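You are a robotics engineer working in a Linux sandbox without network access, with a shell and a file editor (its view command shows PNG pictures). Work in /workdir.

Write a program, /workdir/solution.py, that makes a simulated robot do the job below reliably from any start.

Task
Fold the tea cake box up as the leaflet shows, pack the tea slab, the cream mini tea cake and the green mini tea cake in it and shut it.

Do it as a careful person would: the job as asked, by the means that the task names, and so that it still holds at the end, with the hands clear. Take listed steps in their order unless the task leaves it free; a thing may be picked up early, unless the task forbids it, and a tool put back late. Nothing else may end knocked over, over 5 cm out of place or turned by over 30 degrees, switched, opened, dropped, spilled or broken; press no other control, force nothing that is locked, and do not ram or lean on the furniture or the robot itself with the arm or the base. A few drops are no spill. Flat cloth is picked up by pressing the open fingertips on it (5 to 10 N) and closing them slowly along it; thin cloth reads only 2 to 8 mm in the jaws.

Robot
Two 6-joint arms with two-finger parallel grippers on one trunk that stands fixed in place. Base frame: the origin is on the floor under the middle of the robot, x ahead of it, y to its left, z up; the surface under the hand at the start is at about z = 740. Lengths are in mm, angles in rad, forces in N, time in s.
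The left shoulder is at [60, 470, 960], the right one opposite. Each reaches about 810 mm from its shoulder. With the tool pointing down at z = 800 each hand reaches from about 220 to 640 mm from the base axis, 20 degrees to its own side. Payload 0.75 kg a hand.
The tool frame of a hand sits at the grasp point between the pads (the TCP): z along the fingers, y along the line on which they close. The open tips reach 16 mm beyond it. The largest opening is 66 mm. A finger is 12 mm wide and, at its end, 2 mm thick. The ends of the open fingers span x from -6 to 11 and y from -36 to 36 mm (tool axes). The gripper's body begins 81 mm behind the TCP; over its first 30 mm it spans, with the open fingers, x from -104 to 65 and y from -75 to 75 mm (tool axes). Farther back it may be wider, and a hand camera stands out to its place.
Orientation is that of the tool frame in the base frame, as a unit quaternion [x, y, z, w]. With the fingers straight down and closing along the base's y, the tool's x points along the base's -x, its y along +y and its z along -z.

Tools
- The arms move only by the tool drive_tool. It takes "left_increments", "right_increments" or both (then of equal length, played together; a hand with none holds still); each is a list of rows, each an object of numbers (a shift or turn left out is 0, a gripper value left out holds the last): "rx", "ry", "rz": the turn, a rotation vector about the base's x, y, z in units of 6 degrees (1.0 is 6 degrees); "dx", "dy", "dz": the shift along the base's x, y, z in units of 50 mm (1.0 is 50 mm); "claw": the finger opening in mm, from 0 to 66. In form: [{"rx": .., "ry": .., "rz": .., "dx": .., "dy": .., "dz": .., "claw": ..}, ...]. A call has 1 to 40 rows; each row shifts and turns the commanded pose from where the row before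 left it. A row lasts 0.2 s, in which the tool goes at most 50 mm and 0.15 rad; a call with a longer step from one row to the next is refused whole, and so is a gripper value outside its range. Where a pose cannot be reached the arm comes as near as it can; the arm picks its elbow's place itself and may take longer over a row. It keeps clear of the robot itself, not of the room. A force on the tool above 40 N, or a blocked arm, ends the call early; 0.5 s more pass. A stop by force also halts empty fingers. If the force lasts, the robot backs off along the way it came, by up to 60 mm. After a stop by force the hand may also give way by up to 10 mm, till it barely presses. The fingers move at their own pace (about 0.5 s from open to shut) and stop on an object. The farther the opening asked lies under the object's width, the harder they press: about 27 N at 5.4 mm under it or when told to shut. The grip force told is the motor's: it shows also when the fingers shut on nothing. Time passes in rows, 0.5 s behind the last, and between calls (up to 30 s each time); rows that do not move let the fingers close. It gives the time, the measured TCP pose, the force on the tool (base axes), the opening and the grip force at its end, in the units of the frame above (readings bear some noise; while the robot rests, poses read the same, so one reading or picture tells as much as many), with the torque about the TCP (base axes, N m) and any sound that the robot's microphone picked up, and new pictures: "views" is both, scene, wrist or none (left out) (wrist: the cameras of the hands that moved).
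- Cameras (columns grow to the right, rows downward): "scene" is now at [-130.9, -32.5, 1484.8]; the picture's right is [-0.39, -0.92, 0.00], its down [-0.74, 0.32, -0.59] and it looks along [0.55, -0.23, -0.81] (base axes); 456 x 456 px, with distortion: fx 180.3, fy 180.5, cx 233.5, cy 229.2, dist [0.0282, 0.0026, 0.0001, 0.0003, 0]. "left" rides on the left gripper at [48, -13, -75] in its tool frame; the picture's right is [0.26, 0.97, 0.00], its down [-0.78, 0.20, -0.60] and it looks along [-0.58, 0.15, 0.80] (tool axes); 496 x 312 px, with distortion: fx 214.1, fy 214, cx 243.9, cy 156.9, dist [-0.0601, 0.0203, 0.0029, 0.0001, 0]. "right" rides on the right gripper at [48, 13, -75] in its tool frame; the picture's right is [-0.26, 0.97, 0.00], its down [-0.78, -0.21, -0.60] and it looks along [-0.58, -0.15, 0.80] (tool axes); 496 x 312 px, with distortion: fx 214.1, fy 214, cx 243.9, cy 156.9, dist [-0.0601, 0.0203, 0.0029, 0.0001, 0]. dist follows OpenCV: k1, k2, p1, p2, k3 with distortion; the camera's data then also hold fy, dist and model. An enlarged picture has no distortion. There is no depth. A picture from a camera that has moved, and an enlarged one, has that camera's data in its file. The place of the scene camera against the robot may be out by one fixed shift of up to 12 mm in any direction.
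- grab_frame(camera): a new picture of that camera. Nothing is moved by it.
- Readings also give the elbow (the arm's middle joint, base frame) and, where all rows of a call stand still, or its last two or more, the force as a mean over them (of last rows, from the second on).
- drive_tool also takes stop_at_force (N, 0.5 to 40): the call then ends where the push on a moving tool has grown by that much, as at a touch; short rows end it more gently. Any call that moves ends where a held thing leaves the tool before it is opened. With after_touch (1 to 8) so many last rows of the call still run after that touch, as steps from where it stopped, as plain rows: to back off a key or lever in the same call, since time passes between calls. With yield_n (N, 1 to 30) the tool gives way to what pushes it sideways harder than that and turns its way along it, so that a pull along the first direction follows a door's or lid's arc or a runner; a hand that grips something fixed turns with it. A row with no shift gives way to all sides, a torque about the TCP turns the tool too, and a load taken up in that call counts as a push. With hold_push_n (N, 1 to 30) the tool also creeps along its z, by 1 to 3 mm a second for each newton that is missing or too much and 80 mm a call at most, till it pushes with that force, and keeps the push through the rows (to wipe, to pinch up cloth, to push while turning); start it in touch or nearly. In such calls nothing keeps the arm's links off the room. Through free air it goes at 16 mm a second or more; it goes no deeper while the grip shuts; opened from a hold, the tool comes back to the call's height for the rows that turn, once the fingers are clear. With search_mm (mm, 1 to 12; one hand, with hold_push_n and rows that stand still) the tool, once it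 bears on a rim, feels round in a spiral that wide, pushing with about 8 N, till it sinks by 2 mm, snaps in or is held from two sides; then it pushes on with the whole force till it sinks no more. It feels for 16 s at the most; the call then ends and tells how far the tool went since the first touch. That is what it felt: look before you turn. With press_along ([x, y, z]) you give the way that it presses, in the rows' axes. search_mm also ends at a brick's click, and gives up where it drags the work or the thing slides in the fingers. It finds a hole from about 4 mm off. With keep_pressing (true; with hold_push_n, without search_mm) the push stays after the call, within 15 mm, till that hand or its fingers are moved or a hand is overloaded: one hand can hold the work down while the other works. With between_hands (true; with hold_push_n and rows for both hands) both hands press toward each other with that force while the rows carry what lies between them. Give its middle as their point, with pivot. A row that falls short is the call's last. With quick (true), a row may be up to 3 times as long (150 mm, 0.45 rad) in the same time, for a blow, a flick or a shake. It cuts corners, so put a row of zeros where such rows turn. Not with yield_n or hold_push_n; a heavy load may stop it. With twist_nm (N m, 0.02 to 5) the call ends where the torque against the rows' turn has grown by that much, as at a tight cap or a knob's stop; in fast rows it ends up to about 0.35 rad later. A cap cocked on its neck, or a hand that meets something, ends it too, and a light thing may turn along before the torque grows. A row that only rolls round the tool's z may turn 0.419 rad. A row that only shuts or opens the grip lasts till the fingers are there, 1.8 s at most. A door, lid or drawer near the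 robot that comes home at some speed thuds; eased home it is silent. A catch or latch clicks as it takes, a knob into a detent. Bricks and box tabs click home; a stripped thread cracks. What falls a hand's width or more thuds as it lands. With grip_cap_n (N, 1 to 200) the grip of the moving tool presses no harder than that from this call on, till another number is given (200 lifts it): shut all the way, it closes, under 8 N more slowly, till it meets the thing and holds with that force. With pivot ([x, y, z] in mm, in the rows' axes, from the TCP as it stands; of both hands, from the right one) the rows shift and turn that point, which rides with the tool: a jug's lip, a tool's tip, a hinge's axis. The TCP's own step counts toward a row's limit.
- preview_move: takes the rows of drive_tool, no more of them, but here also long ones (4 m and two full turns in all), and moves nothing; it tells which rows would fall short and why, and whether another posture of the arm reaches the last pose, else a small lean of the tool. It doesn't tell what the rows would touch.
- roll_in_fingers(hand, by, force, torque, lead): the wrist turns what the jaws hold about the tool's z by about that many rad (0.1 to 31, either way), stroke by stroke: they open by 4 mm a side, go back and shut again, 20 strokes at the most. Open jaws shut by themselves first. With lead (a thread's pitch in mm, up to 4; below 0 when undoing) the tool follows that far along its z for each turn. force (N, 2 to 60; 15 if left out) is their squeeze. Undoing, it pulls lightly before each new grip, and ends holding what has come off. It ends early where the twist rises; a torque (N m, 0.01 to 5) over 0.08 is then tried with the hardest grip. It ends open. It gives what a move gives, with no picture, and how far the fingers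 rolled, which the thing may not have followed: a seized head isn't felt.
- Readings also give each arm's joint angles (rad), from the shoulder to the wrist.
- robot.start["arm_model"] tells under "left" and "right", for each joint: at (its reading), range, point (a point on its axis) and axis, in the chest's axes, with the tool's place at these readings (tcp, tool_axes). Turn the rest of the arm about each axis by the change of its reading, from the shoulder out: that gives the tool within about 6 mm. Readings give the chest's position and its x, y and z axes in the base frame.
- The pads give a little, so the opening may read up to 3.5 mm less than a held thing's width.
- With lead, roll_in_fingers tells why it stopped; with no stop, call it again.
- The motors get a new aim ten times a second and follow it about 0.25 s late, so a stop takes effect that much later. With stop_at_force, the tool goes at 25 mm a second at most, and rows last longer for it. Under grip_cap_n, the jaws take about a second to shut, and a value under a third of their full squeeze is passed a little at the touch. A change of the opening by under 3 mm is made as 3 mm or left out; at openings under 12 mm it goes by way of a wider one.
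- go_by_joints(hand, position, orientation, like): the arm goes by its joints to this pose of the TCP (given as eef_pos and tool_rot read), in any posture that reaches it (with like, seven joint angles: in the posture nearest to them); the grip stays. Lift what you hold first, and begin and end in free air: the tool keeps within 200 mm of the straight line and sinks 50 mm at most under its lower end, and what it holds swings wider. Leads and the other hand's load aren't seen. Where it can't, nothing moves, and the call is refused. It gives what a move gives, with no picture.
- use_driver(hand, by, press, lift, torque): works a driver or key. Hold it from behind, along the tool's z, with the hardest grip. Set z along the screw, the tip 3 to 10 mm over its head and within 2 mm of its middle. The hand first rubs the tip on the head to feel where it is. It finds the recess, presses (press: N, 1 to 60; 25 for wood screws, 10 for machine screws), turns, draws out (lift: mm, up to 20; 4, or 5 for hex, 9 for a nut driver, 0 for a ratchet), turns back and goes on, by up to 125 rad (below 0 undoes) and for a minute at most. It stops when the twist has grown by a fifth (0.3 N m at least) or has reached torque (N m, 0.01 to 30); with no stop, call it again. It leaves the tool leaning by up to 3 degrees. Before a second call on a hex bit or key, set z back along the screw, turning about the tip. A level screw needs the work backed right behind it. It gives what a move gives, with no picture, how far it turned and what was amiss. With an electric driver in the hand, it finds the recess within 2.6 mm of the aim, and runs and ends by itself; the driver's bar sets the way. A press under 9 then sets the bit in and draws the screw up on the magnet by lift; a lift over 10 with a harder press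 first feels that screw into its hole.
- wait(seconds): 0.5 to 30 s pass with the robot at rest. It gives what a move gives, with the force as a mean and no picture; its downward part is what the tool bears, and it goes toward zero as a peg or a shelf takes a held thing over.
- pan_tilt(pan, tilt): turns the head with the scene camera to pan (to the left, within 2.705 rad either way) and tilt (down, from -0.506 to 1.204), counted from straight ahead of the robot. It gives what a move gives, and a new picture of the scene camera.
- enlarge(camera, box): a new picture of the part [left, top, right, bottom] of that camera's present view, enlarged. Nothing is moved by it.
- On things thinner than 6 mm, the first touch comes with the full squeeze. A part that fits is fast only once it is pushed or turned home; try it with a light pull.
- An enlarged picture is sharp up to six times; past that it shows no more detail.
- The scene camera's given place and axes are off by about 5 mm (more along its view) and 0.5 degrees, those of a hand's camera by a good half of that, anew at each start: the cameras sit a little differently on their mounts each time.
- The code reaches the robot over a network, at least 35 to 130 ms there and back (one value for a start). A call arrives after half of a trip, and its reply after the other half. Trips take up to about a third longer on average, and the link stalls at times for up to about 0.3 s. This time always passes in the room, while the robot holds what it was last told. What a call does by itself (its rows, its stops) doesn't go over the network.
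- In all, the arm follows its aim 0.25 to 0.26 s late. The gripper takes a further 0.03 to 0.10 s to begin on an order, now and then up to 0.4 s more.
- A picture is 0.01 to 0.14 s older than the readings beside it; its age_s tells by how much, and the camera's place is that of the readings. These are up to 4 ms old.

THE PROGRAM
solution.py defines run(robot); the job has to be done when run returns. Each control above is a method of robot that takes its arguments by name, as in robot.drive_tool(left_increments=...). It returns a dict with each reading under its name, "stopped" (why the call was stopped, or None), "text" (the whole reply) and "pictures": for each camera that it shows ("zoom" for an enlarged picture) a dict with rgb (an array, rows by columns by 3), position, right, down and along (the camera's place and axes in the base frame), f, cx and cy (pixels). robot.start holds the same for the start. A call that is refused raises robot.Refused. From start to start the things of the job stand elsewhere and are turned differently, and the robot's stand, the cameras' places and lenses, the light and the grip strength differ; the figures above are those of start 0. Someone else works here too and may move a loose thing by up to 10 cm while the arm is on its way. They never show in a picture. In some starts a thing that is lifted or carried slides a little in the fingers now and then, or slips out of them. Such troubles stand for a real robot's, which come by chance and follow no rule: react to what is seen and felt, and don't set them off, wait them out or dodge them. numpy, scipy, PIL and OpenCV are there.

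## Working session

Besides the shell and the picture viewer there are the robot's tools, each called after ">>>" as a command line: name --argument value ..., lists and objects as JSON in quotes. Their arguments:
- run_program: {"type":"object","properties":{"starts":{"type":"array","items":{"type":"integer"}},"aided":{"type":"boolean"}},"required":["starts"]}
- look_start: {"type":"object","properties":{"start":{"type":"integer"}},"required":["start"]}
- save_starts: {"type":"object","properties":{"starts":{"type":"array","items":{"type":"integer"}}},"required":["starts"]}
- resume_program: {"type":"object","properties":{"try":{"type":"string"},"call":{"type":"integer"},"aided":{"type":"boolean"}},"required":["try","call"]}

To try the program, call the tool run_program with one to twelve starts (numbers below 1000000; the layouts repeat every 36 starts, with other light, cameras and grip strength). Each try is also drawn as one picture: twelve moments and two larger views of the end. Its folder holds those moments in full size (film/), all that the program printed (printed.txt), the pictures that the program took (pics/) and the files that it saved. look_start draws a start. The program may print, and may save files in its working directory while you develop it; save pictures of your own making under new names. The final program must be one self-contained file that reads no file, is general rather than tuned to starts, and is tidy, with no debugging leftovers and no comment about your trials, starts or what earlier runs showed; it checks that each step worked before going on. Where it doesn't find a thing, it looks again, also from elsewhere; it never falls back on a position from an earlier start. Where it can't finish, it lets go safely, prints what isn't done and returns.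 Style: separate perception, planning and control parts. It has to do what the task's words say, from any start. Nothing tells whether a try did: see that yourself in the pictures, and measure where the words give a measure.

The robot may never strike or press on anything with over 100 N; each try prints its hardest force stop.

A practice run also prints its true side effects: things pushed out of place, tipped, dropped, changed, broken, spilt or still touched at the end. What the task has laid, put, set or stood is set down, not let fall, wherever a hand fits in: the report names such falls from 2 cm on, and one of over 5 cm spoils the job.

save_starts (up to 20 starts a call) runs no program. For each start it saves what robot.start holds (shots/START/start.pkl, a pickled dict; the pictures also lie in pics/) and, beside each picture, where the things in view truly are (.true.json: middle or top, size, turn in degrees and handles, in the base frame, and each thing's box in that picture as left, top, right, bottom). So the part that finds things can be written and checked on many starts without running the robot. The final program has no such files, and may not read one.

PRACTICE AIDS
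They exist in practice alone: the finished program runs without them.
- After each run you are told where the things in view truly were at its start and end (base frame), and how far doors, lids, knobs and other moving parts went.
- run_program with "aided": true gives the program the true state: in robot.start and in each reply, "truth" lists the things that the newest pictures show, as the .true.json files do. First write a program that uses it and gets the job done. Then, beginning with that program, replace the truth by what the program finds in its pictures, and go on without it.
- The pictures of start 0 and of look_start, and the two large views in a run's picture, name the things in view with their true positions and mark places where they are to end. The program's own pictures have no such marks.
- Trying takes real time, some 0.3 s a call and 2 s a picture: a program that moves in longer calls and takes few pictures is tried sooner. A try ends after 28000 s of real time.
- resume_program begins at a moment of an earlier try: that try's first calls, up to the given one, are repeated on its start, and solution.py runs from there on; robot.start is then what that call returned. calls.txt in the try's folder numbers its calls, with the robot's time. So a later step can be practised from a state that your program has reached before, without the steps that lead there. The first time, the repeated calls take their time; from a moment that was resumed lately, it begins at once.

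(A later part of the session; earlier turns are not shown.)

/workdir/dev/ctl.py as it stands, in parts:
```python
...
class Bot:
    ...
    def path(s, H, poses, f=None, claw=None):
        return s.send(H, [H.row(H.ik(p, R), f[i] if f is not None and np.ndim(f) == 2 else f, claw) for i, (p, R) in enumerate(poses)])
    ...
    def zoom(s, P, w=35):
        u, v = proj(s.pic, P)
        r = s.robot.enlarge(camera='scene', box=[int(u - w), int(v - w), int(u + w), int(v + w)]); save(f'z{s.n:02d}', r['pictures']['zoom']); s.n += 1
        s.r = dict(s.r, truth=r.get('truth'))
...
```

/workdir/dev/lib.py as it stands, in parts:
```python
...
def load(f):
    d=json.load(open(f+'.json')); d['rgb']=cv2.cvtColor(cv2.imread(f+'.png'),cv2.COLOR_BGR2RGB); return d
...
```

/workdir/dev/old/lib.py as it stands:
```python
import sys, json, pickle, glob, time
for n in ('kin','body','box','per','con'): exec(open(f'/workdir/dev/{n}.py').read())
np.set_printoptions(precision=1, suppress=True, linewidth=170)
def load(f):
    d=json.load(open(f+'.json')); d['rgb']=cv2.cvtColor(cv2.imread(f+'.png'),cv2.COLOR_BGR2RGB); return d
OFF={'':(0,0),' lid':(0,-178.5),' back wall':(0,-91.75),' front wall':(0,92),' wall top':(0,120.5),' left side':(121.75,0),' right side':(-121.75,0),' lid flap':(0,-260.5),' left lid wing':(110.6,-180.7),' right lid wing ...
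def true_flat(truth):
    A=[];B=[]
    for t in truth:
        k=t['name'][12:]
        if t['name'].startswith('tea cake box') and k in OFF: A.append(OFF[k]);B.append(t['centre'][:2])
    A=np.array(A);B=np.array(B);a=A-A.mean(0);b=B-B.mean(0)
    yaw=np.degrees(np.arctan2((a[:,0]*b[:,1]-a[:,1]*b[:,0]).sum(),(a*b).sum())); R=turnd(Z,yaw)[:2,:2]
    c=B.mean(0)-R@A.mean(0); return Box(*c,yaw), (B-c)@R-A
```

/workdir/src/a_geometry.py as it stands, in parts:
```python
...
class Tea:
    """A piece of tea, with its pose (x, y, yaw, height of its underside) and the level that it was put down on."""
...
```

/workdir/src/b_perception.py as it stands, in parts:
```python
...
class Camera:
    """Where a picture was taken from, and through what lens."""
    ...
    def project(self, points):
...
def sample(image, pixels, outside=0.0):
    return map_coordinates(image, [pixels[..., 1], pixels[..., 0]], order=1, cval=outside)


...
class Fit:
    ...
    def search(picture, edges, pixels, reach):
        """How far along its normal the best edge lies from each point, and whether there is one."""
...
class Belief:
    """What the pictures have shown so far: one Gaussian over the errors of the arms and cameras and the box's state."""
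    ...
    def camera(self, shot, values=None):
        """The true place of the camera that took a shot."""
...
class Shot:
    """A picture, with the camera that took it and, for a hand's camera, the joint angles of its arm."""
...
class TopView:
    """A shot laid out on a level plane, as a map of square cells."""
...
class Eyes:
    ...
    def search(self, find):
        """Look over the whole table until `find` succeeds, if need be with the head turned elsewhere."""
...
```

>>> run_program --starts '[32,35,68,71,104,107]' --aided true

```text
start 32: the program ran to its end; ended at 462 s after 191 calls; force stops 0; side effects: none; picture: runs/076_start32/film.png
truly, at the start (base frame, mm): tea cake box middle [360.0, 311.0, 741.0], turned 33.0 degrees; tea slab middle [407.0, -73.0, 750.0], turned 116.0 degrees; tea cake box inside top [359.0, 312.0, 743.0], turned 33.0 degrees; mini tea cake middle [337.0, -294.0, 750.0], turned 25.0 degrees; mini tea cake middle [371.0, -189.0, 750.0], turned -132.0 degrees; tea cake box front wall middle [410.0, 234.0, 741.0], turned to -0.0 degrees (shut 90.0, open 0.0); tea cake box wall top middle [425.0, 210.0, 741.0], turned to -0.0 degrees (shut 90.0, open 0.0); tea cake box left front ear middle [308.0, 167.0, 741.0], turned to -0.0 degrees (shut 90.0, open 0.0); tea cake box inner wall middle [440.0, 186.0, 741.0], turned to -0.0 degrees (shut 90.0, open 0.0); tea cake box left side middle [258.0, 245.0, 741.0], turned to 0.0 degrees (shut 90.0, open 0.0); tea cake box right front ear middle [512.0, 299.0, 741.0], turned to -0.0 degrees (shut 90.0, open 0.0); tea cake box back wall middle [310.0, 388.0, 741.0], turned to -0.0 degrees (shut 90.0, open 0.0); tea cake box left back ear middle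 [209.0, 322.0, 741.0], turned to 0.0 degrees (shut 90.0, open 0.0); tea cake box right side middle [462.0, 377.0, 741.0], turned to 0.0 degrees (shut 90.0, open 0.0); leaflet middle [681.0, -50.0, 873.0], turned 90.0 degrees; tea cake box right back ear middle [413.0, 453.0, 741.0], turned to 0.0 degrees (shut 90.0, open 0.0)
truly, at the end (base frame, mm): tea cake box middle [347.0, 59.0, 742.0], turned -179.0 degrees; tea slab middle [393.0, -409.0, 750.0], turned 180.0 degrees; tea cake box inside top [347.0, 57.0, 743.0], turned -179.0 degrees; mini tea cake middle [334.0, -311.0, 750.0], turned 25.0 degrees; mini tea cake middle [454.0, -312.0, 750.0], turned -132.0 degrees; blue sample tube middle [428.0, -610.0, 803.0], turned -90.0 degrees; tea cake box inner wall middle [346.0, 207.0, 742.0], turned to 0.1 degrees (shut 90.0, open 0.0); tea cake box lid flap middle [350.0, -201.0, 742.0], turned to 0.2 degrees (shut 90.0, open 0.0); tea cake box wall top middle [346.0, 179.0, 742.0], turned to -0.1 degrees (shut 90.0, open 0.0); tea cake box front wall middle [347.0, 151.0, 742.0], turned to 0.1 degrees (shut 90.0, open 0.0); filling block middle [400.0, -670.0, 754.0], turned -90.0 degrees; tea cake box left front ear middle [463.0, 148.0, 764.0], turned to -33.4 degrees (shut 90.0, open 0.0); tea cake box right front ear middle [225.0, 150.0, 742.0], turned to 0.3 degrees (shut 90.0, open 0.0); tea cake box lid middle [349.0, -119.0, 742.0], turned to -0.3 degrees (shut 90.0, open 0.0); tea cake box right lid wing middle [239.0, -123.0, 742.0], turned to 0.3 degrees (shut 90.0, open 0.0); tea cake box left lid wing middle [460.0, -121.0, 742.0], turned to 0.5 degrees (shut 90.0, open 0.0)
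truly, parts that move: tea cake box front wall turns from 90 (shut) to 0 (open) degrees: -0 at the start, -0 to 0.5 on the way, 0.1 at the end; tea cake box wall top turns from 90 (shut) to 0 (open) degrees: -0 at the start, -0.1 to -0 on the way, -0.1 at the end; tea cake box left front ear turns from 90 (shut) to 0 (open) degrees: -0 at the start, -33.5 to 0.2 on the way, -33.4 at the end; tea cake box inner wall turns from 90 (shut) to 0 (open) degrees: -0 at the start, -0 to 0.1 on the way, 0.1 at the end; tea cake box left side turns from 90 (shut) to 0 (open) degrees: 0 at the start, 0 to 149.4 on the way, 81.6 at the end; tea cake box right front ear turns from 90 (shut) to 0 (open) degrees: -0 at the start, -0 to 0.3 on the way, 0.3 at the end; tea cake box back wall turns from 90 (shut) to 0 (open) degrees: -0 at the start, -0 to 0.3 on the way, 0.2 at the end; tea cake box left back ear turns from 90 (shut) to 0 (open) degrees: 0 at the start, -34.7 to 0.3 on the way, -34.7 at the end
 39 bench 236 592 box [ 359.5  314.6 -146.8]
The box is folded, packed and shut.
191 end t=462 fw=0 top=0 inn=0 bw=0 lid=0 flap=0 FS=82 Ffe=-33 Fbe=-35 Fw=0 NS=0 Nfe=0 Nbe=0 Nw=0

start 35: the program ran to its end; ended at 445 s after 196 calls; force stops 0; side effects: none; picture: runs/076_start35/film.png
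truly, at the start (base frame, mm): tea cake box middle [372.0, 269.0, 741.0], turned -28.0 degrees; tea slab middle [449.0, -139.0, 750.0], turned 172.0 degrees; tea cake box inside top [373.0, 271.0, 743.0], turned -28.0 degrees; mini tea cake middle [331.0, -111.0, 750.0], turned -83.0 degrees; mini tea cake middle [353.0, -284.0, 750.0], turned 82.0 degrees; tea cake box inner wall middle [301.0, 139.0, 741.0], turned to 0.0 degrees (shut 90.0, open 0.0); tea cake box wall top middle [315.0, 163.0, 741.0], turned to 0.0 degrees (shut 90.0, open 0.0); tea cake box front wall middle [328.0, 188.0, 741.0], turned to -0.0 degrees (shut 90.0, open 0.0); tea cake box right front ear middle [435.0, 130.0, 741.0], turned to -0.0 degrees (shut 90.0, open 0.0); tea cake box left front ear middle [221.0, 246.0, 741.0], turned to -0.0 degrees (shut 90.0, open 0.0); tea cake box right side middle [479.0, 211.0, 741.0], turned to 0.0 degrees (shut 90.0, open 0.0); tea cake box left side middle [265.0, 327.0, 741.0], turned to 0.0 degrees (shut 90.0, open 0.0); tea cake box back wall middle [416.0, 350.0, 741.0], turned to -0.0 degrees (shut 90.0, open 0.0); tea cake box right back ear middle [522.0, 291.0, 741.0], turned to 0.0 degrees (shut 90.0, open 0.0); tea cake box left back ear middle [309.0, 407.0, 741.0], turned to 0.0 degrees (shut 90.0, open 0.0)
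truly, at the end (base frame, mm): tea cake box middle [304.0, 63.0, 741.0], turned -176.0 degrees; tea slab middle [487.0, -355.0, 750.0], turned -179.0 degrees; tea cake box inside top [304.0, 61.0, 743.0], turned -176.0 degrees; mini tea cake middle [338.0, -405.0, 750.0], turned -84.0 degrees; mini tea cake middle [365.0, -304.0, 750.0], turned 82.0 degrees; tea cake box inner wall middle [294.0, 211.0, 742.0], turned to -0.0 degrees (shut 90.0, open 0.0); tea cake box lid flap middle [321.0, -197.0, 742.0], turned to 0.2 degrees (shut 90.0, open 0.0); blue sample tube middle [428.0, -660.0, 803.0], turned -90.0 degrees; tea cake box wall top middle [296.0, 183.0, 742.0], turned to 0.0 degrees (shut 90.0, open 0.0); tea cake box left front ear middle [414.0, 158.0, 764.0], turned to -34.7 degrees (shut 90.0, open 0.0); tea cake box front wall middle [298.0, 154.0, 742.0], turned to 0.2 degrees (shut 90.0, open 0.0); tea cake box lid middle [315.0, -115.0, 742.0], turned to -0.0 degrees (shut 90.0, open 0.0); tea cake box right lid wing middle [205.0, -125.0, 742.0], turned to 0.4 degrees (shut 90.0, open 0.0); tea cake box right front ear middle [176.0, 147.0, 742.0], turned to 0.4 degrees (shut 90.0, open 0.0); tea cake box left lid wing middle [426.0, -111.0, 742.0], turned to 0.2 degrees (shut 90.0, open 0.0); leaflet middle [691.0, 377.0, 873.0], turned -81.0 degrees
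truly, parts that move: tea cake box inner wall turns from 90 (shut) to 0 (open) degrees: 0 at the start, 0 to 0 on the way, -0 at the end; tea cake box wall top turns from 90 (shut) to 0 (open) degrees: 0 at the start, 0 to 0 on the way, 0 at the end; tea cake box front wall turns from 90 (shut) to 0 (open) degrees: -0 at the start, -0 to 0.3 on the way, 0.2 at the end; tea cake box right front ear turns from 90 (shut) to 0 (open) degrees: -0 at the start, -0 to 0.4 on the way, 0.4 at the end; tea cake box left front ear turns from 90 (shut) to 0 (open) degrees: -0 at the start, -42.9 to 0.2 on the way, -34.7 at the end; tea cake box right side turns from 90 (shut) to 0 (open) degrees: 0 at the start, 0 to 0.3 on the way, 0.3 at the end; tea cake box left side turns from 90 (shut) to 0 (open) degrees: 0 at the start, 0 to 152 on the way, 82.4 at the end; tea cake box back wall turns from 90 (shut) to 0 (open) degrees: -0 at the start, -0 to 0.2 on the way, 0 at the end
 39 bench 236 592 box [378.2 265.7 151.2]
The box is folded, packed and shut.
196 end t=445 fw=0 top=0 inn=0 bw=0 lid=0 flap=0 FS=83 Ffe=-34 Fbe=-37 Fw=0 NS=0 Nfe=0 Nbe=0 Nw=0

start 68: the program ran to its end; ended at 492 s after 196 calls; force stops 0; side effects: none; picture: runs/076_start68/film.png
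truly, at the start (base frame, mm): tea cake box middle [360.0, 311.0, 741.0], turned 33.0 degrees; tea slab middle [407.0, -73.0, 750.0], turned 116.0 degrees; tea cake box inside top [359.0, 312.0, 743.0], turned 33.0 degrees; mini tea cake middle [337.0, -294.0, 750.0], turned 25.0 degrees; mini tea cake middle [371.0, -189.0, 750.0], turned -132.0 degrees; tea cake box front wall middle [410.0, 233.0, 741.0], turned to -0.0 degrees (shut 90.0, open 0.0); tea cake box left side middle [258.0, 245.0, 741.0], turned to 0.0 degrees (shut 90.0, open 0.0); tea cake box left front ear middle [308.0, 167.0, 741.0], turned to -0.0 degrees (shut 90.0, open 0.0); tea cake box wall top middle [425.0, 210.0, 741.0], turned to -0.0 degrees (shut 90.0, open 0.0); tea cake box inner wall middle [440.0, 186.0, 741.0], turned to -0.0 degrees (shut 90.0, open 0.0); tea cake box back wall middle [311.0, 388.0, 741.0], turned to -0.0 degrees (shut 90.0, open 0.0); tea cake box left back ear middle [209.0, 322.0, 741.0], turned to 0.0 degrees (shut 90.0, open 0.0); tea cake box right side middle [463.0, 376.0, 741.0], turned to 0.0 degrees (shut 90.0, open 0.0); tea cake box right front ear middle [512.0, 299.0, 741.0], turned to -0.0 degrees (shut 90.0, open 0.0); leaflet middle [681.0, -50.0, 873.0], turned 90.0 degrees; tea cake box right back ear middle [413.0, 453.0, 741.0], turned to 0.0 degrees (shut 90.0, open 0.0)
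truly, at the end (base frame, mm): tea cake box middle [309.0, 53.0, 742.0], turned -180.0 degrees; tea slab middle [395.0, -464.0, 750.0], turned 180.0 degrees; tea cake box inside top [309.0, 51.0, 743.0], turned -180.0 degrees; mini tea cake middle [340.0, -311.0, 750.0], turned 25.0 degrees; mini tea cake middle [425.0, -365.0, 750.0], turned -132.0 degrees; blue sample tube middle [428.0, -610.0, 803.0], turned -90.0 degrees; tea cake box inner wall middle [308.0, 201.0, 742.0], turned to 0.1 degrees (shut 90.0, open 0.0); tea cake box lid flap middle [310.0, -207.0, 742.0], turned to 0.1 degrees (shut 90.0, open 0.0); tea cake box wall top middle [308.0, 173.0, 742.0], turned to -0.0 degrees (shut 90.0, open 0.0); tea cake box left front ear middle [425.0, 141.0, 764.0], turned to -34.0 degrees (shut 90.0, open 0.0); tea cake box front wall middle [309.0, 145.0, 742.0], turned to 0.1 degrees (shut 90.0, open 0.0); filling block middle [400.0, -670.0, 754.0], turned -90.0 degrees; tea cake box lid middle [310.0, -125.0, 742.0], turned to -0.1 degrees (shut 90.0, open 0.0); tea cake box right front ear middle [187.0, 145.0, 742.0], turned to 0.2 degrees (shut 90.0, open 0.0); tea cake box left lid wing middle [420.0, -128.0, 742.0], turned to 0.4 degrees (shut 90.0, open 0.0); tea cake box right lid wing middle [199.0, -129.0, 742.0], turned to 0.4 degrees (shut 90.0, open 0.0)
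truly, parts that move: tea cake box front wall turns from 90 (shut) to 0 (open) degrees: -0 at the start, -0 to 0.3 on the way, 0.1 at the end; tea cake box left side turns from 90 (shut) to 0 (open) degrees: 0 at the start, 0 to 149.3 on the way, 81.7 at the end; tea cake box left front ear turns from 90 (shut) to 0 (open) degrees: -0 at the start, -34.2 to 0.2 on the way, -34 at the end; tea cake box wall top turns from 90 (shut) to 0 (open) degrees: -0 at the start, -0.1 to -0 on the way, -0 at the end; tea cake box inner wall turns from 90 (shut) to 0 (open) degrees: -0 at the start, -0 to 0.1 on the way, 0.1 at the end; tea cake box back wall turns from 90 (shut) to 0 (open) degrees: -0 at the start, -0 to 0.2 on the way, 0.1 at the end; tea cake box left back ear turns from 90 (shut) to 0 (open) degrees: 0 at the start, -34.4 to 0.3 on the way, -34.4 at the end; tea cake box right side turns from 90 (shut) to 0 (open) degrees: 0 at the start, -0.1 to 0.4 on the way, 0.4 at the end
 39 bench 232 524 box [ 358.6  317.6 -147. ]
The box is folded, packed and shut.
196 end t=491 fw=0 top=0 inn=0 bw=0 lid=0 flap=0 FS=83 Ffe=-34 Fbe=-35 Fw=0 NS=0 Nfe=0 Nbe=0 Nw=0

start 71: the program ran to its end; ended at 468 s after 195 calls; force stops 0; side effects: none; picture: runs/076_start71/film.png
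truly, at the start (base frame, mm): tea cake box middle [372.0, 269.0, 741.0], turned -28.0 degrees; tea slab middle [449.0, -139.0, 750.0], turned 172.0 degrees; tea cake box inside top [373.0, 271.0, 743.0], turned -28.0 degrees; mini tea cake middle [331.0, -111.0, 750.0], turned -83.0 degrees; mini tea cake middle [353.0, -283.0, 750.0], turned 82.0 degrees; tea cake box wall top middle [315.0, 164.0, 741.0], turned to 0.0 degrees (shut 90.0, open 0.0); tea cake box inner wall middle [301.0, 139.0, 741.0], turned to 0.0 degrees (shut 90.0, open 0.0); tea cake box front wall middle [328.0, 189.0, 741.0], turned to -0.0 degrees (shut 90.0, open 0.0); tea cake box left front ear middle [221.0, 246.0, 741.0], turned to -0.0 degrees (shut 90.0, open 0.0); tea cake box right front ear middle [435.0, 130.0, 741.0], turned to -0.0 degrees (shut 90.0, open 0.0); tea cake box left side middle [265.0, 327.0, 741.0], turned to 0.0 degrees (shut 90.0, open 0.0); tea cake box right side middle [479.0, 211.0, 741.0], turned to 0.0 degrees (shut 90.0, open 0.0); tea cake box back wall middle [416.0, 350.0, 741.0], turned to -0.0 degrees (shut 90.0, open 0.0); leaflet middle [681.0, -100.0, 873.0], turned 90.0 degrees; tea cake box left back ear middle [308.0, 407.0, 741.0], turned to 0.0 degrees (shut 90.0, open 0.0); tea cake box right back ear middle [522.0, 292.0, 741.0], turned to 0.0 degrees (shut 90.0, open 0.0)
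truly, at the end (base frame, mm): tea cake box middle [325.0, 59.0, 742.0], turned -175.0 degrees; tea slab middle [488.0, -350.0, 750.0], turned -179.0 degrees; tea cake box inside top [325.0, 57.0, 743.0], turned -175.0 degrees; mini tea cake middle [338.0, -404.0, 750.0], turned -82.0 degrees; mini tea cake middle [343.0, -301.0, 750.0], turned 82.0 degrees; tea cake box inner wall middle [311.0, 206.0, 742.0], turned to 0.0 degrees (shut 90.0, open 0.0); tea cake box lid flap middle [349.0, -200.0, 742.0], turned to 0.4 degrees (shut 90.0, open 0.0); blue sample tube middle [428.0, -660.0, 803.0], turned -90.0 degrees; tea cake box wall top middle [314.0, 178.0, 742.0], turned to -0.0 degrees (shut 90.0, open 0.0); tea cake box left front ear middle [432.0, 157.0, 764.0], turned to -33.8 degrees (shut 90.0, open 0.0); tea cake box front wall middle [316.0, 150.0, 742.0], turned to 0.1 degrees (shut 90.0, open 0.0); tea cake box lid middle [341.0, -119.0, 742.0], turned to -0.0 degrees (shut 90.0, open 0.0); tea cake box right lid wing middle [232.0, -132.0, 742.0], turned to 0.4 degrees (shut 90.0, open 0.0); tea cake box right front ear middle [195.0, 140.0, 742.0], turned to 0.1 degrees (shut 90.0, open 0.0); leaflet middle [691.0, 377.0, 873.0], turned -81.0 degrees; tea cake box left lid wing middle [452.0, -111.0, 742.0], turned to 0.2 degrees (shut 90.0, open 0.0)
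truly, parts that move: tea cake box wall top turns from 90 (shut) to 0 (open) degrees: 0 at the start, 0 to 0 on the way, -0 at the end; tea cake box inner wall turns from 90 (shut) to 0 (open) degrees: 0 at the start, -0.1 to 0.1 on the way, 0 at the end; tea cake box front wall turns from 90 (shut) to 0 (open) degrees: -0 at the start, -0 to 0.1 on the way, 0.1 at the end; tea cake box left front ear turns from 90 (shut) to 0 (open) degrees: -0 at the start, -35.6 to 0.1 on the way, -33.8 at the end; tea cake box right front ear turns from 90 (shut) to 0 (open) degrees: -0 at the start, -0 to 0.1 on the way, 0.1 at the end; tea cake box left side turns from 90 (shut) to 0 (open) degrees: 0 at the start, -0.1 to 149.9 on the way, 81.7 at the end; tea cake box right side turns from 90 (shut) to 0 (open) degrees: 0 at the start, 0 to 0.3 on the way, 0.3 at the end; tea cake box back wall turns from 90 (shut) to 0 (open) degrees: -0 at the start, -0.1 to 0.1 on the way, 0 at the end
 39 bench 232 588 box [377.7 263.6 151.1]
The box is folded, packed and shut.
195 end t=468 fw=0 top=0 inn=0 bw=0 lid=0 flap=0 FS=83 Ffe=-33 Fbe=-35 Fw=0 NS=0 Nfe=0 Nbe=0 Nw=0

start 104: the program ran to its end; ended at 462 s after 193 calls; force stops 0; side effects: none; picture: runs/076_start104/film.png
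truly, at the start (base frame, mm): tea cake box middle [360.0, 311.0, 741.0], turned 33.0 degrees; tea slab middle [407.0, -73.0, 750.0], turned 116.0 degrees; tea cake box inside top [359.0, 312.0, 743.0], turned 33.0 degrees; mini tea cake middle [337.0, -294.0, 750.0], turned 25.0 degrees; mini tea cake middle [371.0, -189.0, 750.0], turned -132.0 degrees; tea cake box front wall middle [410.0, 233.0, 741.0], turned to -0.0 degrees (shut 90.0, open 0.0); tea cake box wall top middle [425.0, 210.0, 741.0], turned to -0.0 degrees (shut 90.0, open 0.0); tea cake box left front ear middle [308.0, 167.0, 741.0], turned to -0.0 degrees (shut 90.0, open 0.0); tea cake box inner wall middle [440.0, 186.0, 741.0], turned to -0.0 degrees (shut 90.0, open 0.0); tea cake box left side middle [258.0, 245.0, 741.0], turned to 0.0 degrees (shut 90.0, open 0.0); tea cake box right front ear middle [512.0, 299.0, 741.0], turned to -0.0 degrees (shut 90.0, open 0.0); tea cake box back wall middle [311.0, 388.0, 741.0], turned to -0.0 degrees (shut 90.0, open 0.0); tea cake box left back ear middle [209.0, 322.0, 741.0], turned to 0.0 degrees (shut 90.0, open 0.0); tea cake box right side middle [463.0, 376.0, 741.0], turned to 0.0 degrees (shut 90.0, open 0.0); tea cake box right back ear middle [413.0, 453.0, 741.0], turned to 0.0 degrees (shut 90.0, open 0.0); tea cake box lid middle [264.0, 460.0, 741.0], turned to -0.0 degrees (shut 90.0, open 0.0)
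truly, at the end (base frame, mm): tea cake box middle [305.0, 57.0, 741.0], turned -179.0 degrees; tea slab middle [395.0, -458.0, 750.0], turned 180.0 degrees; tea cake box inside top [305.0, 55.0, 743.0], turned -179.0 degrees; mini tea cake middle [337.0, -294.0, 750.0], turned 25.0 degrees; mini tea cake middle [422.0, -361.0, 750.0], turned -132.0 degrees; blue sample tube middle [428.0, -610.0, 803.0], turned -90.0 degrees; tea cake box inner wall middle [303.0, 205.0, 742.0], turned to 0.1 degrees (shut 90.0, open 0.0); tea cake box lid flap middle [308.0, -204.0, 742.0], turned to 0.1 degrees (shut 90.0, open 0.0); tea cake box wall top middle [303.0, 177.0, 742.0], turned to -0.1 degrees (shut 90.0, open 0.0); tea cake box left front ear middle [414.0, 149.0, 764.0], turned to -18.7 degrees (shut 90.0, open 0.0); tea cake box front wall middle [304.0, 149.0, 742.0], turned to 0.1 degrees (shut 90.0, open 0.0); filling block middle [400.0, -670.0, 754.0], turned -90.0 degrees; tea cake box lid middle [307.0, -122.0, 742.0], turned to -0.2 degrees (shut 90.0, open 0.0); tea cake box right front ear middle [182.0, 148.0, 742.0], turned to 0.2 degrees (shut 90.0, open 0.0); tea cake box left lid wing middle [417.0, -123.0, 742.0], turned to 0.3 degrees (shut 90.0, open 0.0); tea cake box right lid wing middle [196.0, -126.0, 742.0], turned to 0.5 degrees (shut 90.0, open 0.0)
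truly, parts that move: tea cake box front wall turns from 90 (shut) to 0 (open) degrees: -0 at the start, -0 to 0.4 on the way, 0.1 at the end; tea cake box wall top turns from 90 (shut) to 0 (open) degrees: -0 at the start, -0.1 to -0 on the way, -0.1 at the end; tea cake box left front ear turns from 90 (shut) to 0 (open) degrees: -0 at the start, -28.3 to 0.2 on the way, -18.7 at the end; tea cake box inner wall turns from 90 (shut) to 0 (open) degrees: -0 at the start, -0 to 0.1 on the way, 0.1 at the end; tea cake box left side turns from 90 (shut) to 0 (open) degrees: 0 at the start, 0 to 147.8 on the way, 78.6 at the end; tea cake box right front ear turns from 90 (shut) to 0 (open) degrees: -0 at the start, -0 to 0.2 on the way, 0.2 at the end; tea cake box back wall turns from 90 (shut) to 0 (open) degrees: -0 at the start, -0 to 0.2 on the way, 0.2 at the end; tea cake box left back ear turns from 90 (shut) to 0 (open) degrees: 0 at the start, -28.2 to 0.3 on the way, -18.7 at the end
 39 bench 236 524 box [ 361.5  314.  -146.8]
The box is folded, packed and shut.
193 end t=462 fw=0 top=0 inn=0 bw=0 lid=0 flap=0 FS=80 Ffe=-19 Fbe=-19 Fw=0 NS=0 Nfe=0 Nbe=0 Nw=0

start 107: the program ran to its end; ended at 441 s after 197 calls; force stops 0; side effects: none; picture: runs/076_start107/film.png
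truly, at the start (base frame, mm): tea cake box middle [372.0, 269.0, 741.0], turned -28.0 degrees; tea slab middle [449.0, -139.0, 750.0], turned 172.0 degrees; tea cake box inside top [373.0, 271.0, 743.0], turned -28.0 degrees; mini tea cake middle [331.0, -111.0, 750.0], turned -83.0 degrees; mini tea cake middle [353.0, -283.0, 750.0], turned 82.0 degrees; tea cake box right side middle [479.0, 211.0, 741.0], turned to 0.0 degrees (shut 90.0, open 0.0); tea cake box right back ear middle [522.0, 292.0, 741.0], turned to 0.0 degrees (shut 90.0, open 0.0); tea cake box right front ear middle [435.0, 130.0, 741.0], turned to -0.0 degrees (shut 90.0, open 0.0); tea cake box back wall middle [416.0, 350.0, 741.0], turned to -0.0 degrees (shut 90.0, open 0.0); tea cake box front wall middle [328.0, 189.0, 741.0], turned to -0.0 degrees (shut 90.0, open 0.0); tea cake box wall top middle [315.0, 164.0, 741.0], turned to 0.0 degrees (shut 90.0, open 0.0); tea cake box inner wall middle [301.0, 139.0, 741.0], turned to 0.0 degrees (shut 90.0, open 0.0); tea cake box right lid wing middle [555.0, 376.0, 741.0], turned to 0.0 degrees (shut 90.0, open 0.0); tea cake box lid middle [457.0, 426.0, 741.0], turned to 0.0 degrees (shut 90.0, open 0.0); tea cake box left side middle [265.0, 327.0, 741.0], turned to 0.0 degrees (shut 90.0, open 0.0); tea cake box left back ear middle [308.0, 407.0, 741.0], turned to 0.0 degrees (shut 90.0, open 0.0)
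truly, at the end (base frame, mm): tea cake box middle [307.0, 61.0, 742.0], turned -175.0 degrees; tea slab middle [458.0, -352.0, 750.0], turned -180.0 degrees; tea cake box inside top [308.0, 59.0, 743.0], turned -175.0 degrees; mini tea cake middle [342.0, -426.0, 750.0], turned -83.0 degrees; mini tea cake middle [338.0, -303.0, 750.0], turned 82.0 degrees; tea cake box lid flap middle [328.0, -199.0, 742.0], turned to 0.3 degrees (shut 90.0, open 0.0); tea cake box inner wall middle [296.0, 208.0, 742.0], turned to 0.0 degrees (shut 90.0, open 0.0); blue sample tube middle [428.0, -660.0, 803.0], turned -90.0 degrees; tea cake box wall top middle [298.0, 180.0, 742.0], turned to -0.0 degrees (shut 90.0, open 0.0); tea cake box left front ear middle [416.0, 157.0, 764.0], turned to -33.7 degrees (shut 90.0, open 0.0); tea cake box front wall middle [300.0, 152.0, 742.0], turned to 0.0 degrees (shut 90.0, open 0.0); tea cake box lid middle [322.0, -117.0, 742.0], turned to -0.0 degrees (shut 90.0, open 0.0); tea cake box right lid wing middle [212.0, -129.0, 742.0], turned to 0.3 degrees (shut 90.0, open 0.0); tea cake box right front ear middle [179.0, 143.0, 742.0], turned to 0.1 degrees (shut 90.0, open 0.0); tea cake box left lid wing middle [432.0, -111.0, 742.0], turned to 0.1 degrees (shut 90.0, open 0.0); leaflet middle [691.0, 377.0, 873.0], turned -81.0 degrees
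truly, parts that move: tea cake box right side turns from 90 (shut) to 0 (open) degrees: 0 at the start, 0 to 0.2 on the way, 0.2 at the end; tea cake box right back ear turns from 90 (shut) to 0 (open) degrees: 0 at the start, 0 to 0.3 on the way, 0.3 at the end; tea cake box right front ear turns from 90 (shut) to 0 (open) degrees: -0 at the start, -0 to 0.1 on the way, 0.1 at the end; tea cake box back wall turns from 90 (shut) to 0 (open) degrees: -0 at the start, -0 to 0.1 on the way, 0 at the end; tea cake box front wall turns from 90 (shut) to 0 (open) degrees: -0 at the start, -0 to 0.1 on the way, 0 at the end; tea cake box wall top turns from 90 (shut) to 0 (open) degrees: 0 at the start, 0 to 0 on the way, -0 at the end; tea cake box inner wall turns from 90 (shut) to 0 (open) degrees: 0 at the start, 0 to 0.1 on the way, 0 at the end; tea cake box right lid wing turns from 90 (shut) to 0 (open) degrees: 0 at the start, -0.1 to 0.4 on the way, 0.3 at the end
 39 bench 232 592 box [376.  264.9 151.3]
The box is folded, packed and shut.
197 end t=441 fw=0 top=0 inn=0 bw=0 lid=0 flap=0 FS=82 Ffe=-33 Fbe=-35 Fw=0 NS=0 Nfe=0 Nbe=0 Nw=0
```

```bash
cd /workdir; for s in 32 68 104 107; do echo "#### $s"; grep -v -E "tea|cake" runs/076_start$s/log.txt | awk '/=== 1/{p=1} /pry|touch_down/{p=0} p' | grep -E "t<look|drag|===|FAIL|TROUB|s<" | cut -c1-170 | awk '!(/t<look/ && prev ~ /t<look/ && !/FAIL/ && prev !~ /FAIL/){print} {prev=$0}' | head -34; done
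```

```text
#### 32
 39 === 1 lay the blank square t=99
 60   t<look 1.00/267 [ 359.5  314.6 -146.8] err [-0.5  3.6  0.2] 
101 drag L[176,278,4] e[-1,0,1] F[-3,5,10] o0 box=[368, -3, -155] 
103   t<look 0.99/282 [ 369.     0.3 -154.6] err [1.  3.3 0.4] 
110 drag L[-18,-166,4] e[2,-2,1] F[1,0,6] o0 R[-26,141,2] e[0,3,-1] F[-3,-2,8] o0 box=[378, 17, -106] 
112   t<look 0.98/264 [ 379.5   20.2 -105.1] err [1.5 3.2 0.9] 
119 drag L[-182,-67,4] e[0,-1,1] F[3,0,6] o0 R[34,85,2] e[3,3,-1] F[-3,-4,6] o0 box=[374, 59, -57] 
121   t<look 0.99/257 [374.9  62.  -56.1] err [ 0.9  3.  -0.1] 
128 drag L[-181,52,4] e[-2,-1,1] F[2,-2,2] o0 R[125,-3,2] e[3,-1,0] F[-2,-3,7] o0 box=[347, 78, -20] 
130   t<look 1.00/260 [347.3  79.8 -19.8] err [0.3 1.8 0.2] 
133   s<calibrate 0.83/102 [347.4  79.7 -19.7] err [0.4 1.7 0.3] 
141   s<calibrate 0.89/93 [347.3  79.9 -19.7] err [0.3 1.9 0.3] 
145   t<look 1.00/259 [347.3  79.8 -19.8] err [0.3 1.8 0.2] 
147   s<calibrate 0.81/101 [347.8  79.7 -19.7] err [0.8 1.7 0.3] 
149   s<calibrate 0.90/145 [347.5  79.8 -19.7] err [0.5 1.8 0.3] 
155   s<calibrate 0.80/149 [347.7  79.8 -19.7] err [0.7 1.8 0.3] 
159   t<look 1.00/259 [347.5  79.6 -19.7] err [0.5 1.6 0.3] 
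159 === 2 fold the far side wall t=388
166 drag L[-6,29,3] e[2,5,0] F[0,4,12] o0 R[70,-206,3] e[-4,0,0] F[-4,1,10] o0 box=[351, 58, -6] 
168   t<look 0.99/283 [351.4  59.4  -5. ] err [0.4 1.4 1. ] 
172 drag L[-5,48,3] e[-1,3,0] F[2,0,11] o0 R[17,-230,3] e[-3,2,0] F[-5,-3,12] o0 box=[352, 57, -2] 
174   t<look 0.99/293 [352.3  59.   -1.5] err [0.3 2.  0.5] 
178   s<pin 0.99/147 [352.8  58.9  -1.5] err [0.8 1.9 0.5] 
#### 68
 39 === 1 lay the blank square t=97
 57   t<look 0.98/266 [ 358.5  317.6 -147. ] err [-1.5  6.6  0. ] 
 97 drag L[95,119,4] e[-4,1,2] F[-3,7,17] o0 box=[346, 166, -151] 
 99   t<look 0.98/258 [ 344.   173.1 -151. ] err [-2.   7.1 -0. ] 
106 drag L[-59,-156,5] e[-2,0,2] F[0,0,4] o0 R[15,141,2] e[0,4,-1] F[-4,-6,9] o0 box=[358, 184, -116] 
108   t<look 0.98/238 [ 356.1  191.5 -115.6] err [-1.9  6.5  0.4] 
115 drag L[-126,-88,5] e[-3,2,2] F[2,-1,3] o0 R[67,69,3] e[2,2,0] F[-4,-5,8] o0 box=[366, 216, -83] 
117   t<look 0.97/250 [363.2 222.6 -82.6] err [-2.8  6.6  0.4] 
124 drag L[-179,-24,4] e[-1,2,2] F[2,-3,4] o0 R[126,-5,3] e[3,0,0] F[-4,-5,8] o0 box=[353, 241, -47] 
126   t<look 0.97/251 [350.3 248.  -46.3] err [-3.7  7.   0.7] 
133 drag L[-93,136,4] e[1,3,2] F[4,-2,1] o0 R[183,-73,2] e[4,0,0] F[-2,-1,10] o0 box=[324, 260, -5] 
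135   t<look 0.99/246 [320.1 265.3  -4.4] err [-3.9  5.3  0.6] 
138   s<calibrate FAIL 0.63/111 [320.5 265.2  -4.4] err [-3.5  5.2  0.6] 
140   s<calibrate 0.72/94 [320.7 265.1  -4.4] err [-3.3  5.1  0.6] 
146   s<calibrate FAIL 0.64/80 [320.8 265.2  -4.4] err [-3.2  5.2  0.6] 
148   s<calibrate 0.87/188 [320.7 265.   -4.4] err [-3.3  5.   0.6] 
150   t<look 0.99/245 [320.4 265.   -4.4] err [-3.6  5.   0.6] 
152   s<calibrate 0.76/115 [320.7 265.1  -4.4] err [-3.3  5.1  0.6] 
154   s<calibrate 0.69/65 [320.8 265.   -4.4] err [-3.2  5.   0.6] 
160   s<calibrate FAIL 0.54/56 [320.7 265.   -4.4] err [-3.3  5.   0.6] 
162   s<calibrate 0.80/173 [320.6 265.   -4.4] err [-3.4  5.   0.6] 
164   t<look 0.98/244 [320.5 264.9  -4.4] err [-3.5  4.9  0.6] 
164 === 2 fold the far side wall t=414
171 drag L[0,-159,4] e[3,2,1] F[-1,7,14] o0 R[17,-440,2] e[-1,-2,0] F[2,3,2] o0 box=[316, 70, -2] 
173   t<look 0.98/249 [313.7  74.   -2.1] err [-2.3  5.  -0.1] 
177 drag L[-8,32,4] e[2,1,1] F[-2,8,13] o0 R[-1,-250,2] e[-2,-3,-1] F[1,2,2] o0 box=[312, 51, -2] 
179   t<look 0.99/240 [309.2  55.7  -1.2] err [-2.8  4.7  0.8] 
183   s<pin 0.78/118 [309.3  55.2  -1.1] err [-2.7  4.2  0.9] 
#### 104
 39 === 1 lay the blank square t=90
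 60   t<look 0.95/272 [ 361.5  314.  -146.8] err [1.5 3.  0.2] 
 85 drag L[98,112,3] e[-2,-1,0] F[-1,6,13] o0 box=[344, 178, -151] 
 87   t<look 0.81/261 [ 345.6  180.4 -150.8] err [1.6 2.4 0.2] 
 94 drag L[-54,-151,3] e[-2,0,0] F[1,2,8] o0 R[21,147,2] e[1,5,-1] F[-5,-7,10] o0 box=[351, 190, -118] 
 96   t<look 0.83/239 [ 352.6  192.4 -117. ] err [1.6 2.4 1. ] 
103 drag L[-124,-85,3] e[-2,1,0] F[2,-4,4] o0 R[67,73,3] e[2,3,0] F[-3,-5,9] o0 box=[356, 214, -88] 
105   t<look 0.85/245 [358.1 216.9 -87.1] err [2.1 2.9 0.9] 
112 drag L[-144,64,3] e[0,1,0] F[4,-1,5] o0 R[115,26,3] e[2,1,0] F[-2,-2,7] o0 box=[362, 220, -78] 
114   t<look 0.84/250 [363.2 222.4 -78. ] err [1.2 3.4 0. ] 
121 drag L[-184,-24,3] e[-2,2,1] F[0,-1,3] o0 R[123,-2,3] e[4,3,0] F[-2,-4,8] o0 box=[350, 246, -44] 
123   t<look 0.72/253 [349.7 248.  -43.5] err [-0.3  3.   0.5] 
130 drag L[-86,141,3] e[1,3,0] F[2,-2,4] o0 R[181,-82,2] e[5,-1,0] F[-4,-5,8] o0 box=[321, 264, -8] 
132   t<look 0.70/242 [320.4 265.2  -7.4] err [-0.6  1.2  0.6] 
135   s<calibrate 0.66/83 [320.7 265.2  -7.4] err [-0.3  1.2  0.6] 
137   s<calibrate 0.85/104 [320.6 265.3  -7.4] err [-0.4  1.3  0.6] 
143   s<calibrate 0.79/85 [320.7 265.6  -7.4] err [-0.3  1.6  0.6] 
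147   t<look 0.70/242 [320.4 265.4  -7.4] err [-0.6  1.4  0.6] 
149   s<calibrate 0.84/121 [320.7 265.5  -7.5] err [-0.3  1.5  0.5] 
157   s<calibrate 0.70/70 [320.4 265.6  -7.5] err [-0.6  1.6  0.5] 
159   s<calibrate 0.84/176 [320.5 265.7  -7.5] err [-0.5  1.7  0.5] 
161   t<look 0.70/243 [320.3 265.5  -7.5] err [-0.7  1.5  0.5] 
161 === 2 fold the far side wall t=387
168 drag L[9,-158,3] e[3,4,0] F[-2,6,15] o0 R[42,-439,2] e[0,-2,0] F[2,2,2] o0 box=[314, 77, -3] 
170   t<look 0.74/247 [314.3  77.6  -2.7] err [0.3 0.6 0.3] 
174 drag L[-7,29,3] e[3,2,0] F[-3,8,15] o0 R[1,-254,2] e[-1,-3,0] F[2,3,0] o0 box=[309, 55, -2] 
176   t<look 0.81/246 [309.3  55.7  -1. ] err [0.3 0.7 1. ] 
180   s<pin 0.78/128 [309.2  55.6  -1. ] err [0.2 0.6 1. ] 
#### 107
 39 === 1 lay the blank square t=88
 57   t<look 0.97/339 [376.  264.8 151.3] err [ 4.  -4.2 -0.7] 
102 drag L[-3,56,2] e[1,0,0] F[-4,6,11] o0 R[-144,427,1] e[4,3,-1] F[1,2,1] o0 box=[337, 53, 154] 
104   t<look FAIL 0.14/44 [311.7  -9.6 151. ] err [-26.3 -62.6  -3. ] 
113 drag L[72,-151,2] e[1,0,-1] F[-4,4,10] o0 R[-72,219,4] e[2,2,1] F[1,2,3] o0 box=[314, -4, 154] 
115   t<look 0.92/285 [316.2  -9.5 153.3] err [ 2.2 -5.5 -0.7] 
122 drag L[-49,-219,2] e[1,-2,-1] F[-3,3,9] o0 R[-25,89,4] e[2,3,1] F[1,0,6] o0 box=[282, 19, 105] 
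124   t<look 0.94/253 [285.   14.1 104.5] err [ 3.  -4.9 -0.5] 
131 drag L[43,-173,2] e[1,0,-1] F[-3,4,7] o0 R[-178,-37,4] e[-1,4,1] F[4,1,4] o0 box=[285, 58, 55] 
133   t<look 0.95/259 [288.2  53.3  54.9] err [ 3.2 -4.7 -0.1] 
140 drag L[193,-64,-1] e[2,6,-3] F[-7,6,10] o0 R[-92,-207,4] e[-1,0,1] F[3,1,5] o0 box=[309, 71, 12] 
142   t<look 0.90/271 [312.3  67.1  11.1] err [ 4.3 -3.9  0.1] 
145   s<calibrate 0.80/109 [312.3  67.2  11.2] err [ 4.3 -3.8  0.2] 
153   s<calibrate 0.71/89 [312.3  67.5  11.1] err [ 4.3 -3.5  0.1] 
157   t<look 0.89/269 [312.3  67.3  11.2] err [ 4.3 -3.7  0.2] 
159   s<calibrate 0.77/96 [312.3  67.4  11.1] err [ 4.3 -3.6  0.1] 
167   s<calibrate 0.85/134 [312.5  67.5  11.1] err [ 4.5 -3.5  0.1] 
169   s<calibrate 0.85/181 [312.5  67.5  11.1] err [ 4.5 -3.5  0.1] 
171   t<look 0.89/269 [312.2  67.3  11.1] err [ 4.2 -3.7  0.1] 
171 === 2 fold the far side wall t=384
178 drag L[4,35,2] e[-3,-2,-1] F[-1,2,9] o0 R[-50,-238,3] e[-3,-3,0] F[3,-1,5] o0 box=[310, 59, 3] 
180   t<look 0.85/248 [313.8  55.    2.6] err [ 3.8 -4.  -0.4] 
184   s<pin 0.86/135 [314.2  54.9   2.4] err [ 4.2 -4.1 -0.6] 
```

```bash
cd /workdir && python3 - <<'EOF'
import sys; sys.path.insert(0,'dev')
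from lib import *
ims=[]
for s in (68,104):
    d=f'runs/076_start{s}/'
    sn=pickle.load(open(d+'snap039.pkl','rb'))
    p=load(d+'pics/'+sorted(x for x in __import__('os').listdir(d+'pics') if x.endswith('zoom.png'))[0][:-4]); cam=Camera(p)
    gx,gy=np.meshgrid(np.arange(800,100,-1.5),np.arange(700,-700,-1.5),indexing='ij')
    px=cam.project(np.dstack([gx,gy,np.full(gx.shape,740.)])).astype(np.float32)
    im=cv2.remap(p['rgb'],px[...,0],px[...,1],cv2.INTER_CUBIC)[...,::-1].copy()
    for x,y in sn['bench']['clutter']: cv2.circle(im,(int((700-y)/1.5),int((800-x)/1.5)),1,(255,0,0),-1)
    ims.append(im)
cv2.imwrite('/tmp/a.png',np.vstack(ims))
EOF
```

```text
(no output)
```

View /tmp/a.png

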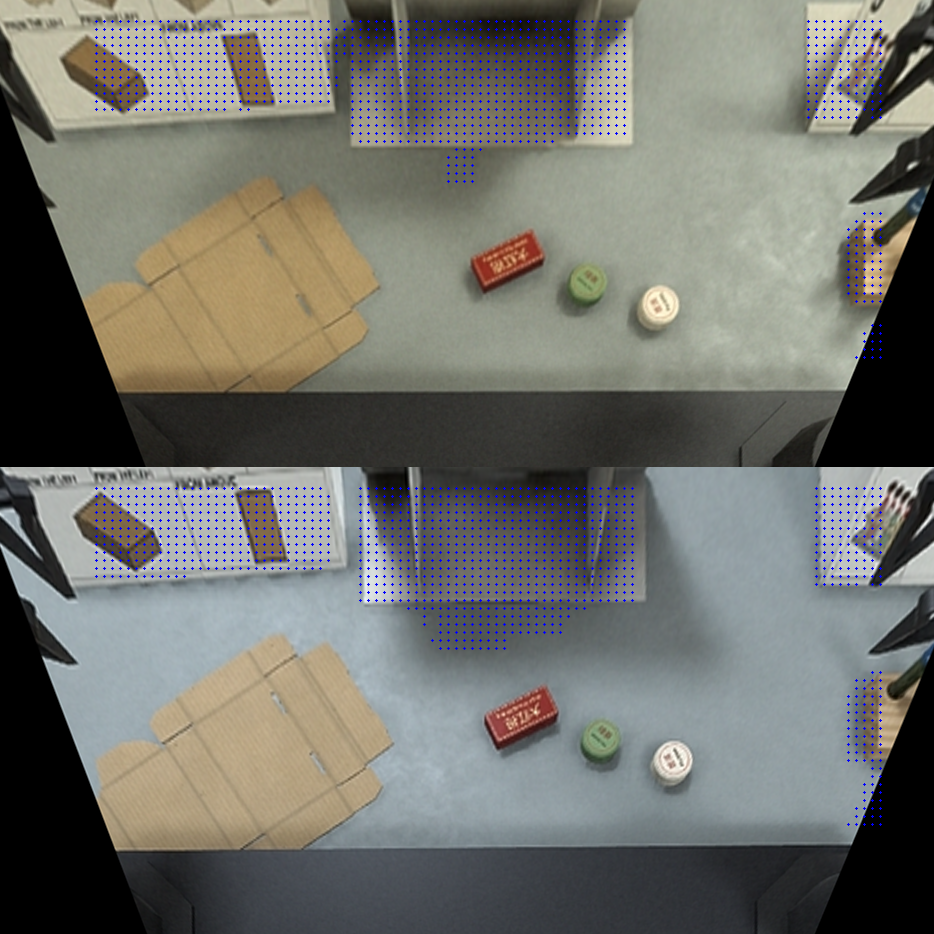

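```bash
cd /workdir && python3 - <<'EOF'
import glob,re,collections
T=collections.defaultdict(list)
for f in sorted(glob.glob('runs/0[67]*/printed.txt')):
    m=re.search(r'bench (\d+) (\d+)',open(f).read())
    if m:
        s=int(re.search(r'start(\d+)',f).group(1)); T[s%36].append((s,int(m.group(1)),int(m.group(2))))
for k in sorted(T): print(k,sorted(set(T[k])))
EOF
ls runs | grep -E '^07' | tr '\n' ' '; sed -n 1,48p runs/076_start68/calls.txt | cut -c1-80 | tail -14
```

```text
0 [(0, 230, 596), (36, 232, 588)]
1 [(37, 248, 572)]
2 [(2, 292, 664), (2, 296, 664)]
3 [(3, 248, 632), (39, 248, 632)]
4 [(4, 230, 576)]
5 [(41, 230, 560)]
6 [(6, 248, 628), (6, 248, 632), (42, 248, 636)]
7 [(7, 288, 692), (43, 292, 692)]
8 [(44, 232, 532)]
9 [(9, 296, 680), (45, 296, 680)]
10 [(10, 232, 540), (46, 230, 536)]
11 [(11, 292, 696), (47, 292, 688)]
12 [(12, 236, 596), (48, 236, 588)]
13 [(13, 292, 680), (49, 292, 676)]
14 [(14, 252, 636), (50, 248, 636)]
15 [(15, 252, 644), (51, 256, 644)]
16 [(16, 252, 640), (52, 252, 640)]
17 [(17, 292, 688), (53, 288, 680)]
18 [(18, 252, 640), (54, 252, 640)]
19 [(19, 248, 636), (19, 248, 640), (55, 248, 640)]
20 [(20, 232, 584), (56, 230, 584)]
21 [(21, 236, 592), (57, 232, 588)]
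22 [(22, 252, 608), (58, 252, 636)]
23 [(23, 232, 580), (59, 236, 540)]
24 [(24, 240, 632), (60, 244, 632)]
25 [(25, 248, 640)]
32 [(32, 236, 592), (68, 232, 524), (104, 236, 524)]
35 [(35, 236, 592), (71, 232, 588), (107, 232, 592)]
070_start12 070_start13 070_start14 070_start15 070_start16 070_start2 070_start3 070_start4 070_start44 070_start6 070_start7 070_start9 071_start14 071_start17 071_start18 071_start19 071_start2 071_start20 071_start21 071_start22 071_start23 071_start24 071_start25 071_start4 072_start19 072_start36 072_start37 072_start39 072_start41 072_start42 072_start43 072_start44 072_start45 072_start46 072_start47 072_start48 073_start49 073_start50 073_start51 073_start52 073_start53 073_start54 073_start55 073_start56 073_start57 073_start58 073_start59 073_start60 074_start26 074_start27 074_start28 074_start29 074_start30 074_start31 074_start32 074_start33 074_start34 074_start35 076_start104 076_start107 076_start32 076_start35 076_start68 076_start71 35 98.0 s enlarge
36 98.4 s enlarge
37 99.2 s enlarge
38 99.8 s enlarge
39 100.5 s enlarge
40 100.9 s enlarge
41 101.6 s enlarge
42 102.3 s enlarge
43 111.3 s drive_tool
44 112.5 s drive_tool
45 112.7 s grab_frame
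46 113.9 s drive_tool
47 114.9 s drive_tool
48 116.4 s drive_tool
```

```bash
cd /workdir && cat > dev/surveys.py <<'EOF'
import sys, os, re; sys.path.insert(0,'/workdir/dev')
from lib import *
def surveys():
    for d in sorted(glob.glob('/workdir/runs/07[0-9]*')):
        snaps=sorted(glob.glob(d+'/snap*.pkl'))
        sn=next((s for s in (pickle.load(open(f,'rb')) for f in snaps) if s['bench']),None)
        if not sn: continue
        fs=[f for f in sorted(glob.glob(d+'/pics/*zoom.json')) if int(os.path.basename(f)[:3])<=sn['calls']]
        p=load(fs[-1][:-5]); b=Belief(); b.values=sn['values']; shot=Shot(p,'scene')
        teas=[Tea(n) for n in ('tea slab','cream cake','green cake')]
        for t,q in zip(teas,sn['teas']): t.pose=q
        yield os.path.basename(d), shot, b, teas, sn
EOF
python3 - <<'EOF'
import sys; sys.path.insert(0,'/workdir/dev')
from surveys import *
ims=[]
for name,shot,b,teas,sn in surveys():
    if name not in ('076_start68','076_start104','073_start59','071_start22','072_start37','072_start44','072_start41','070_start2'): continue
    cam=b.camera(shot); v=TopView(shot,cam,0); px=cam.project(v.points)
    L=np.log(sample(shot.picture.light,px)+30); L-=np.median(L[v.shown&(abs(v.GRID[...,0]-420)<110)])
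    g=np.hypot(*np.gradient(L))
    rgb=cv2.remap(np.uint8(shot.taken['rgb']),px[...,0].astype(np.float32),px[...,1].astype(np.float32),cv2.INTER_LINEAR)[...,::-1]
    col=lambda a,lo,hi: cv2.applyColorMap(np.uint8(np.clip((a-lo)/(hi-lo),0,1)*255),cv2.COLORMAP_JET)
    row=np.hstack([x[::-1,::-1] for x in (rgb,col(cv2.GaussianBlur(v.warm,(0,0),1),-.02,.1),col(L,-.6,.4),col(g,0,.1))]).copy()
    cv2.putText(row,f"{name} {sn['bench']['back']}",(2,158),0,.45,(0,255,255)); ims.append(row)
cv2.imwrite('/tmp/a.png',cv2.resize(np.vstack(ims),None,fx=1.3,fy=1.3))
EOF
```

```text
(no output)
```

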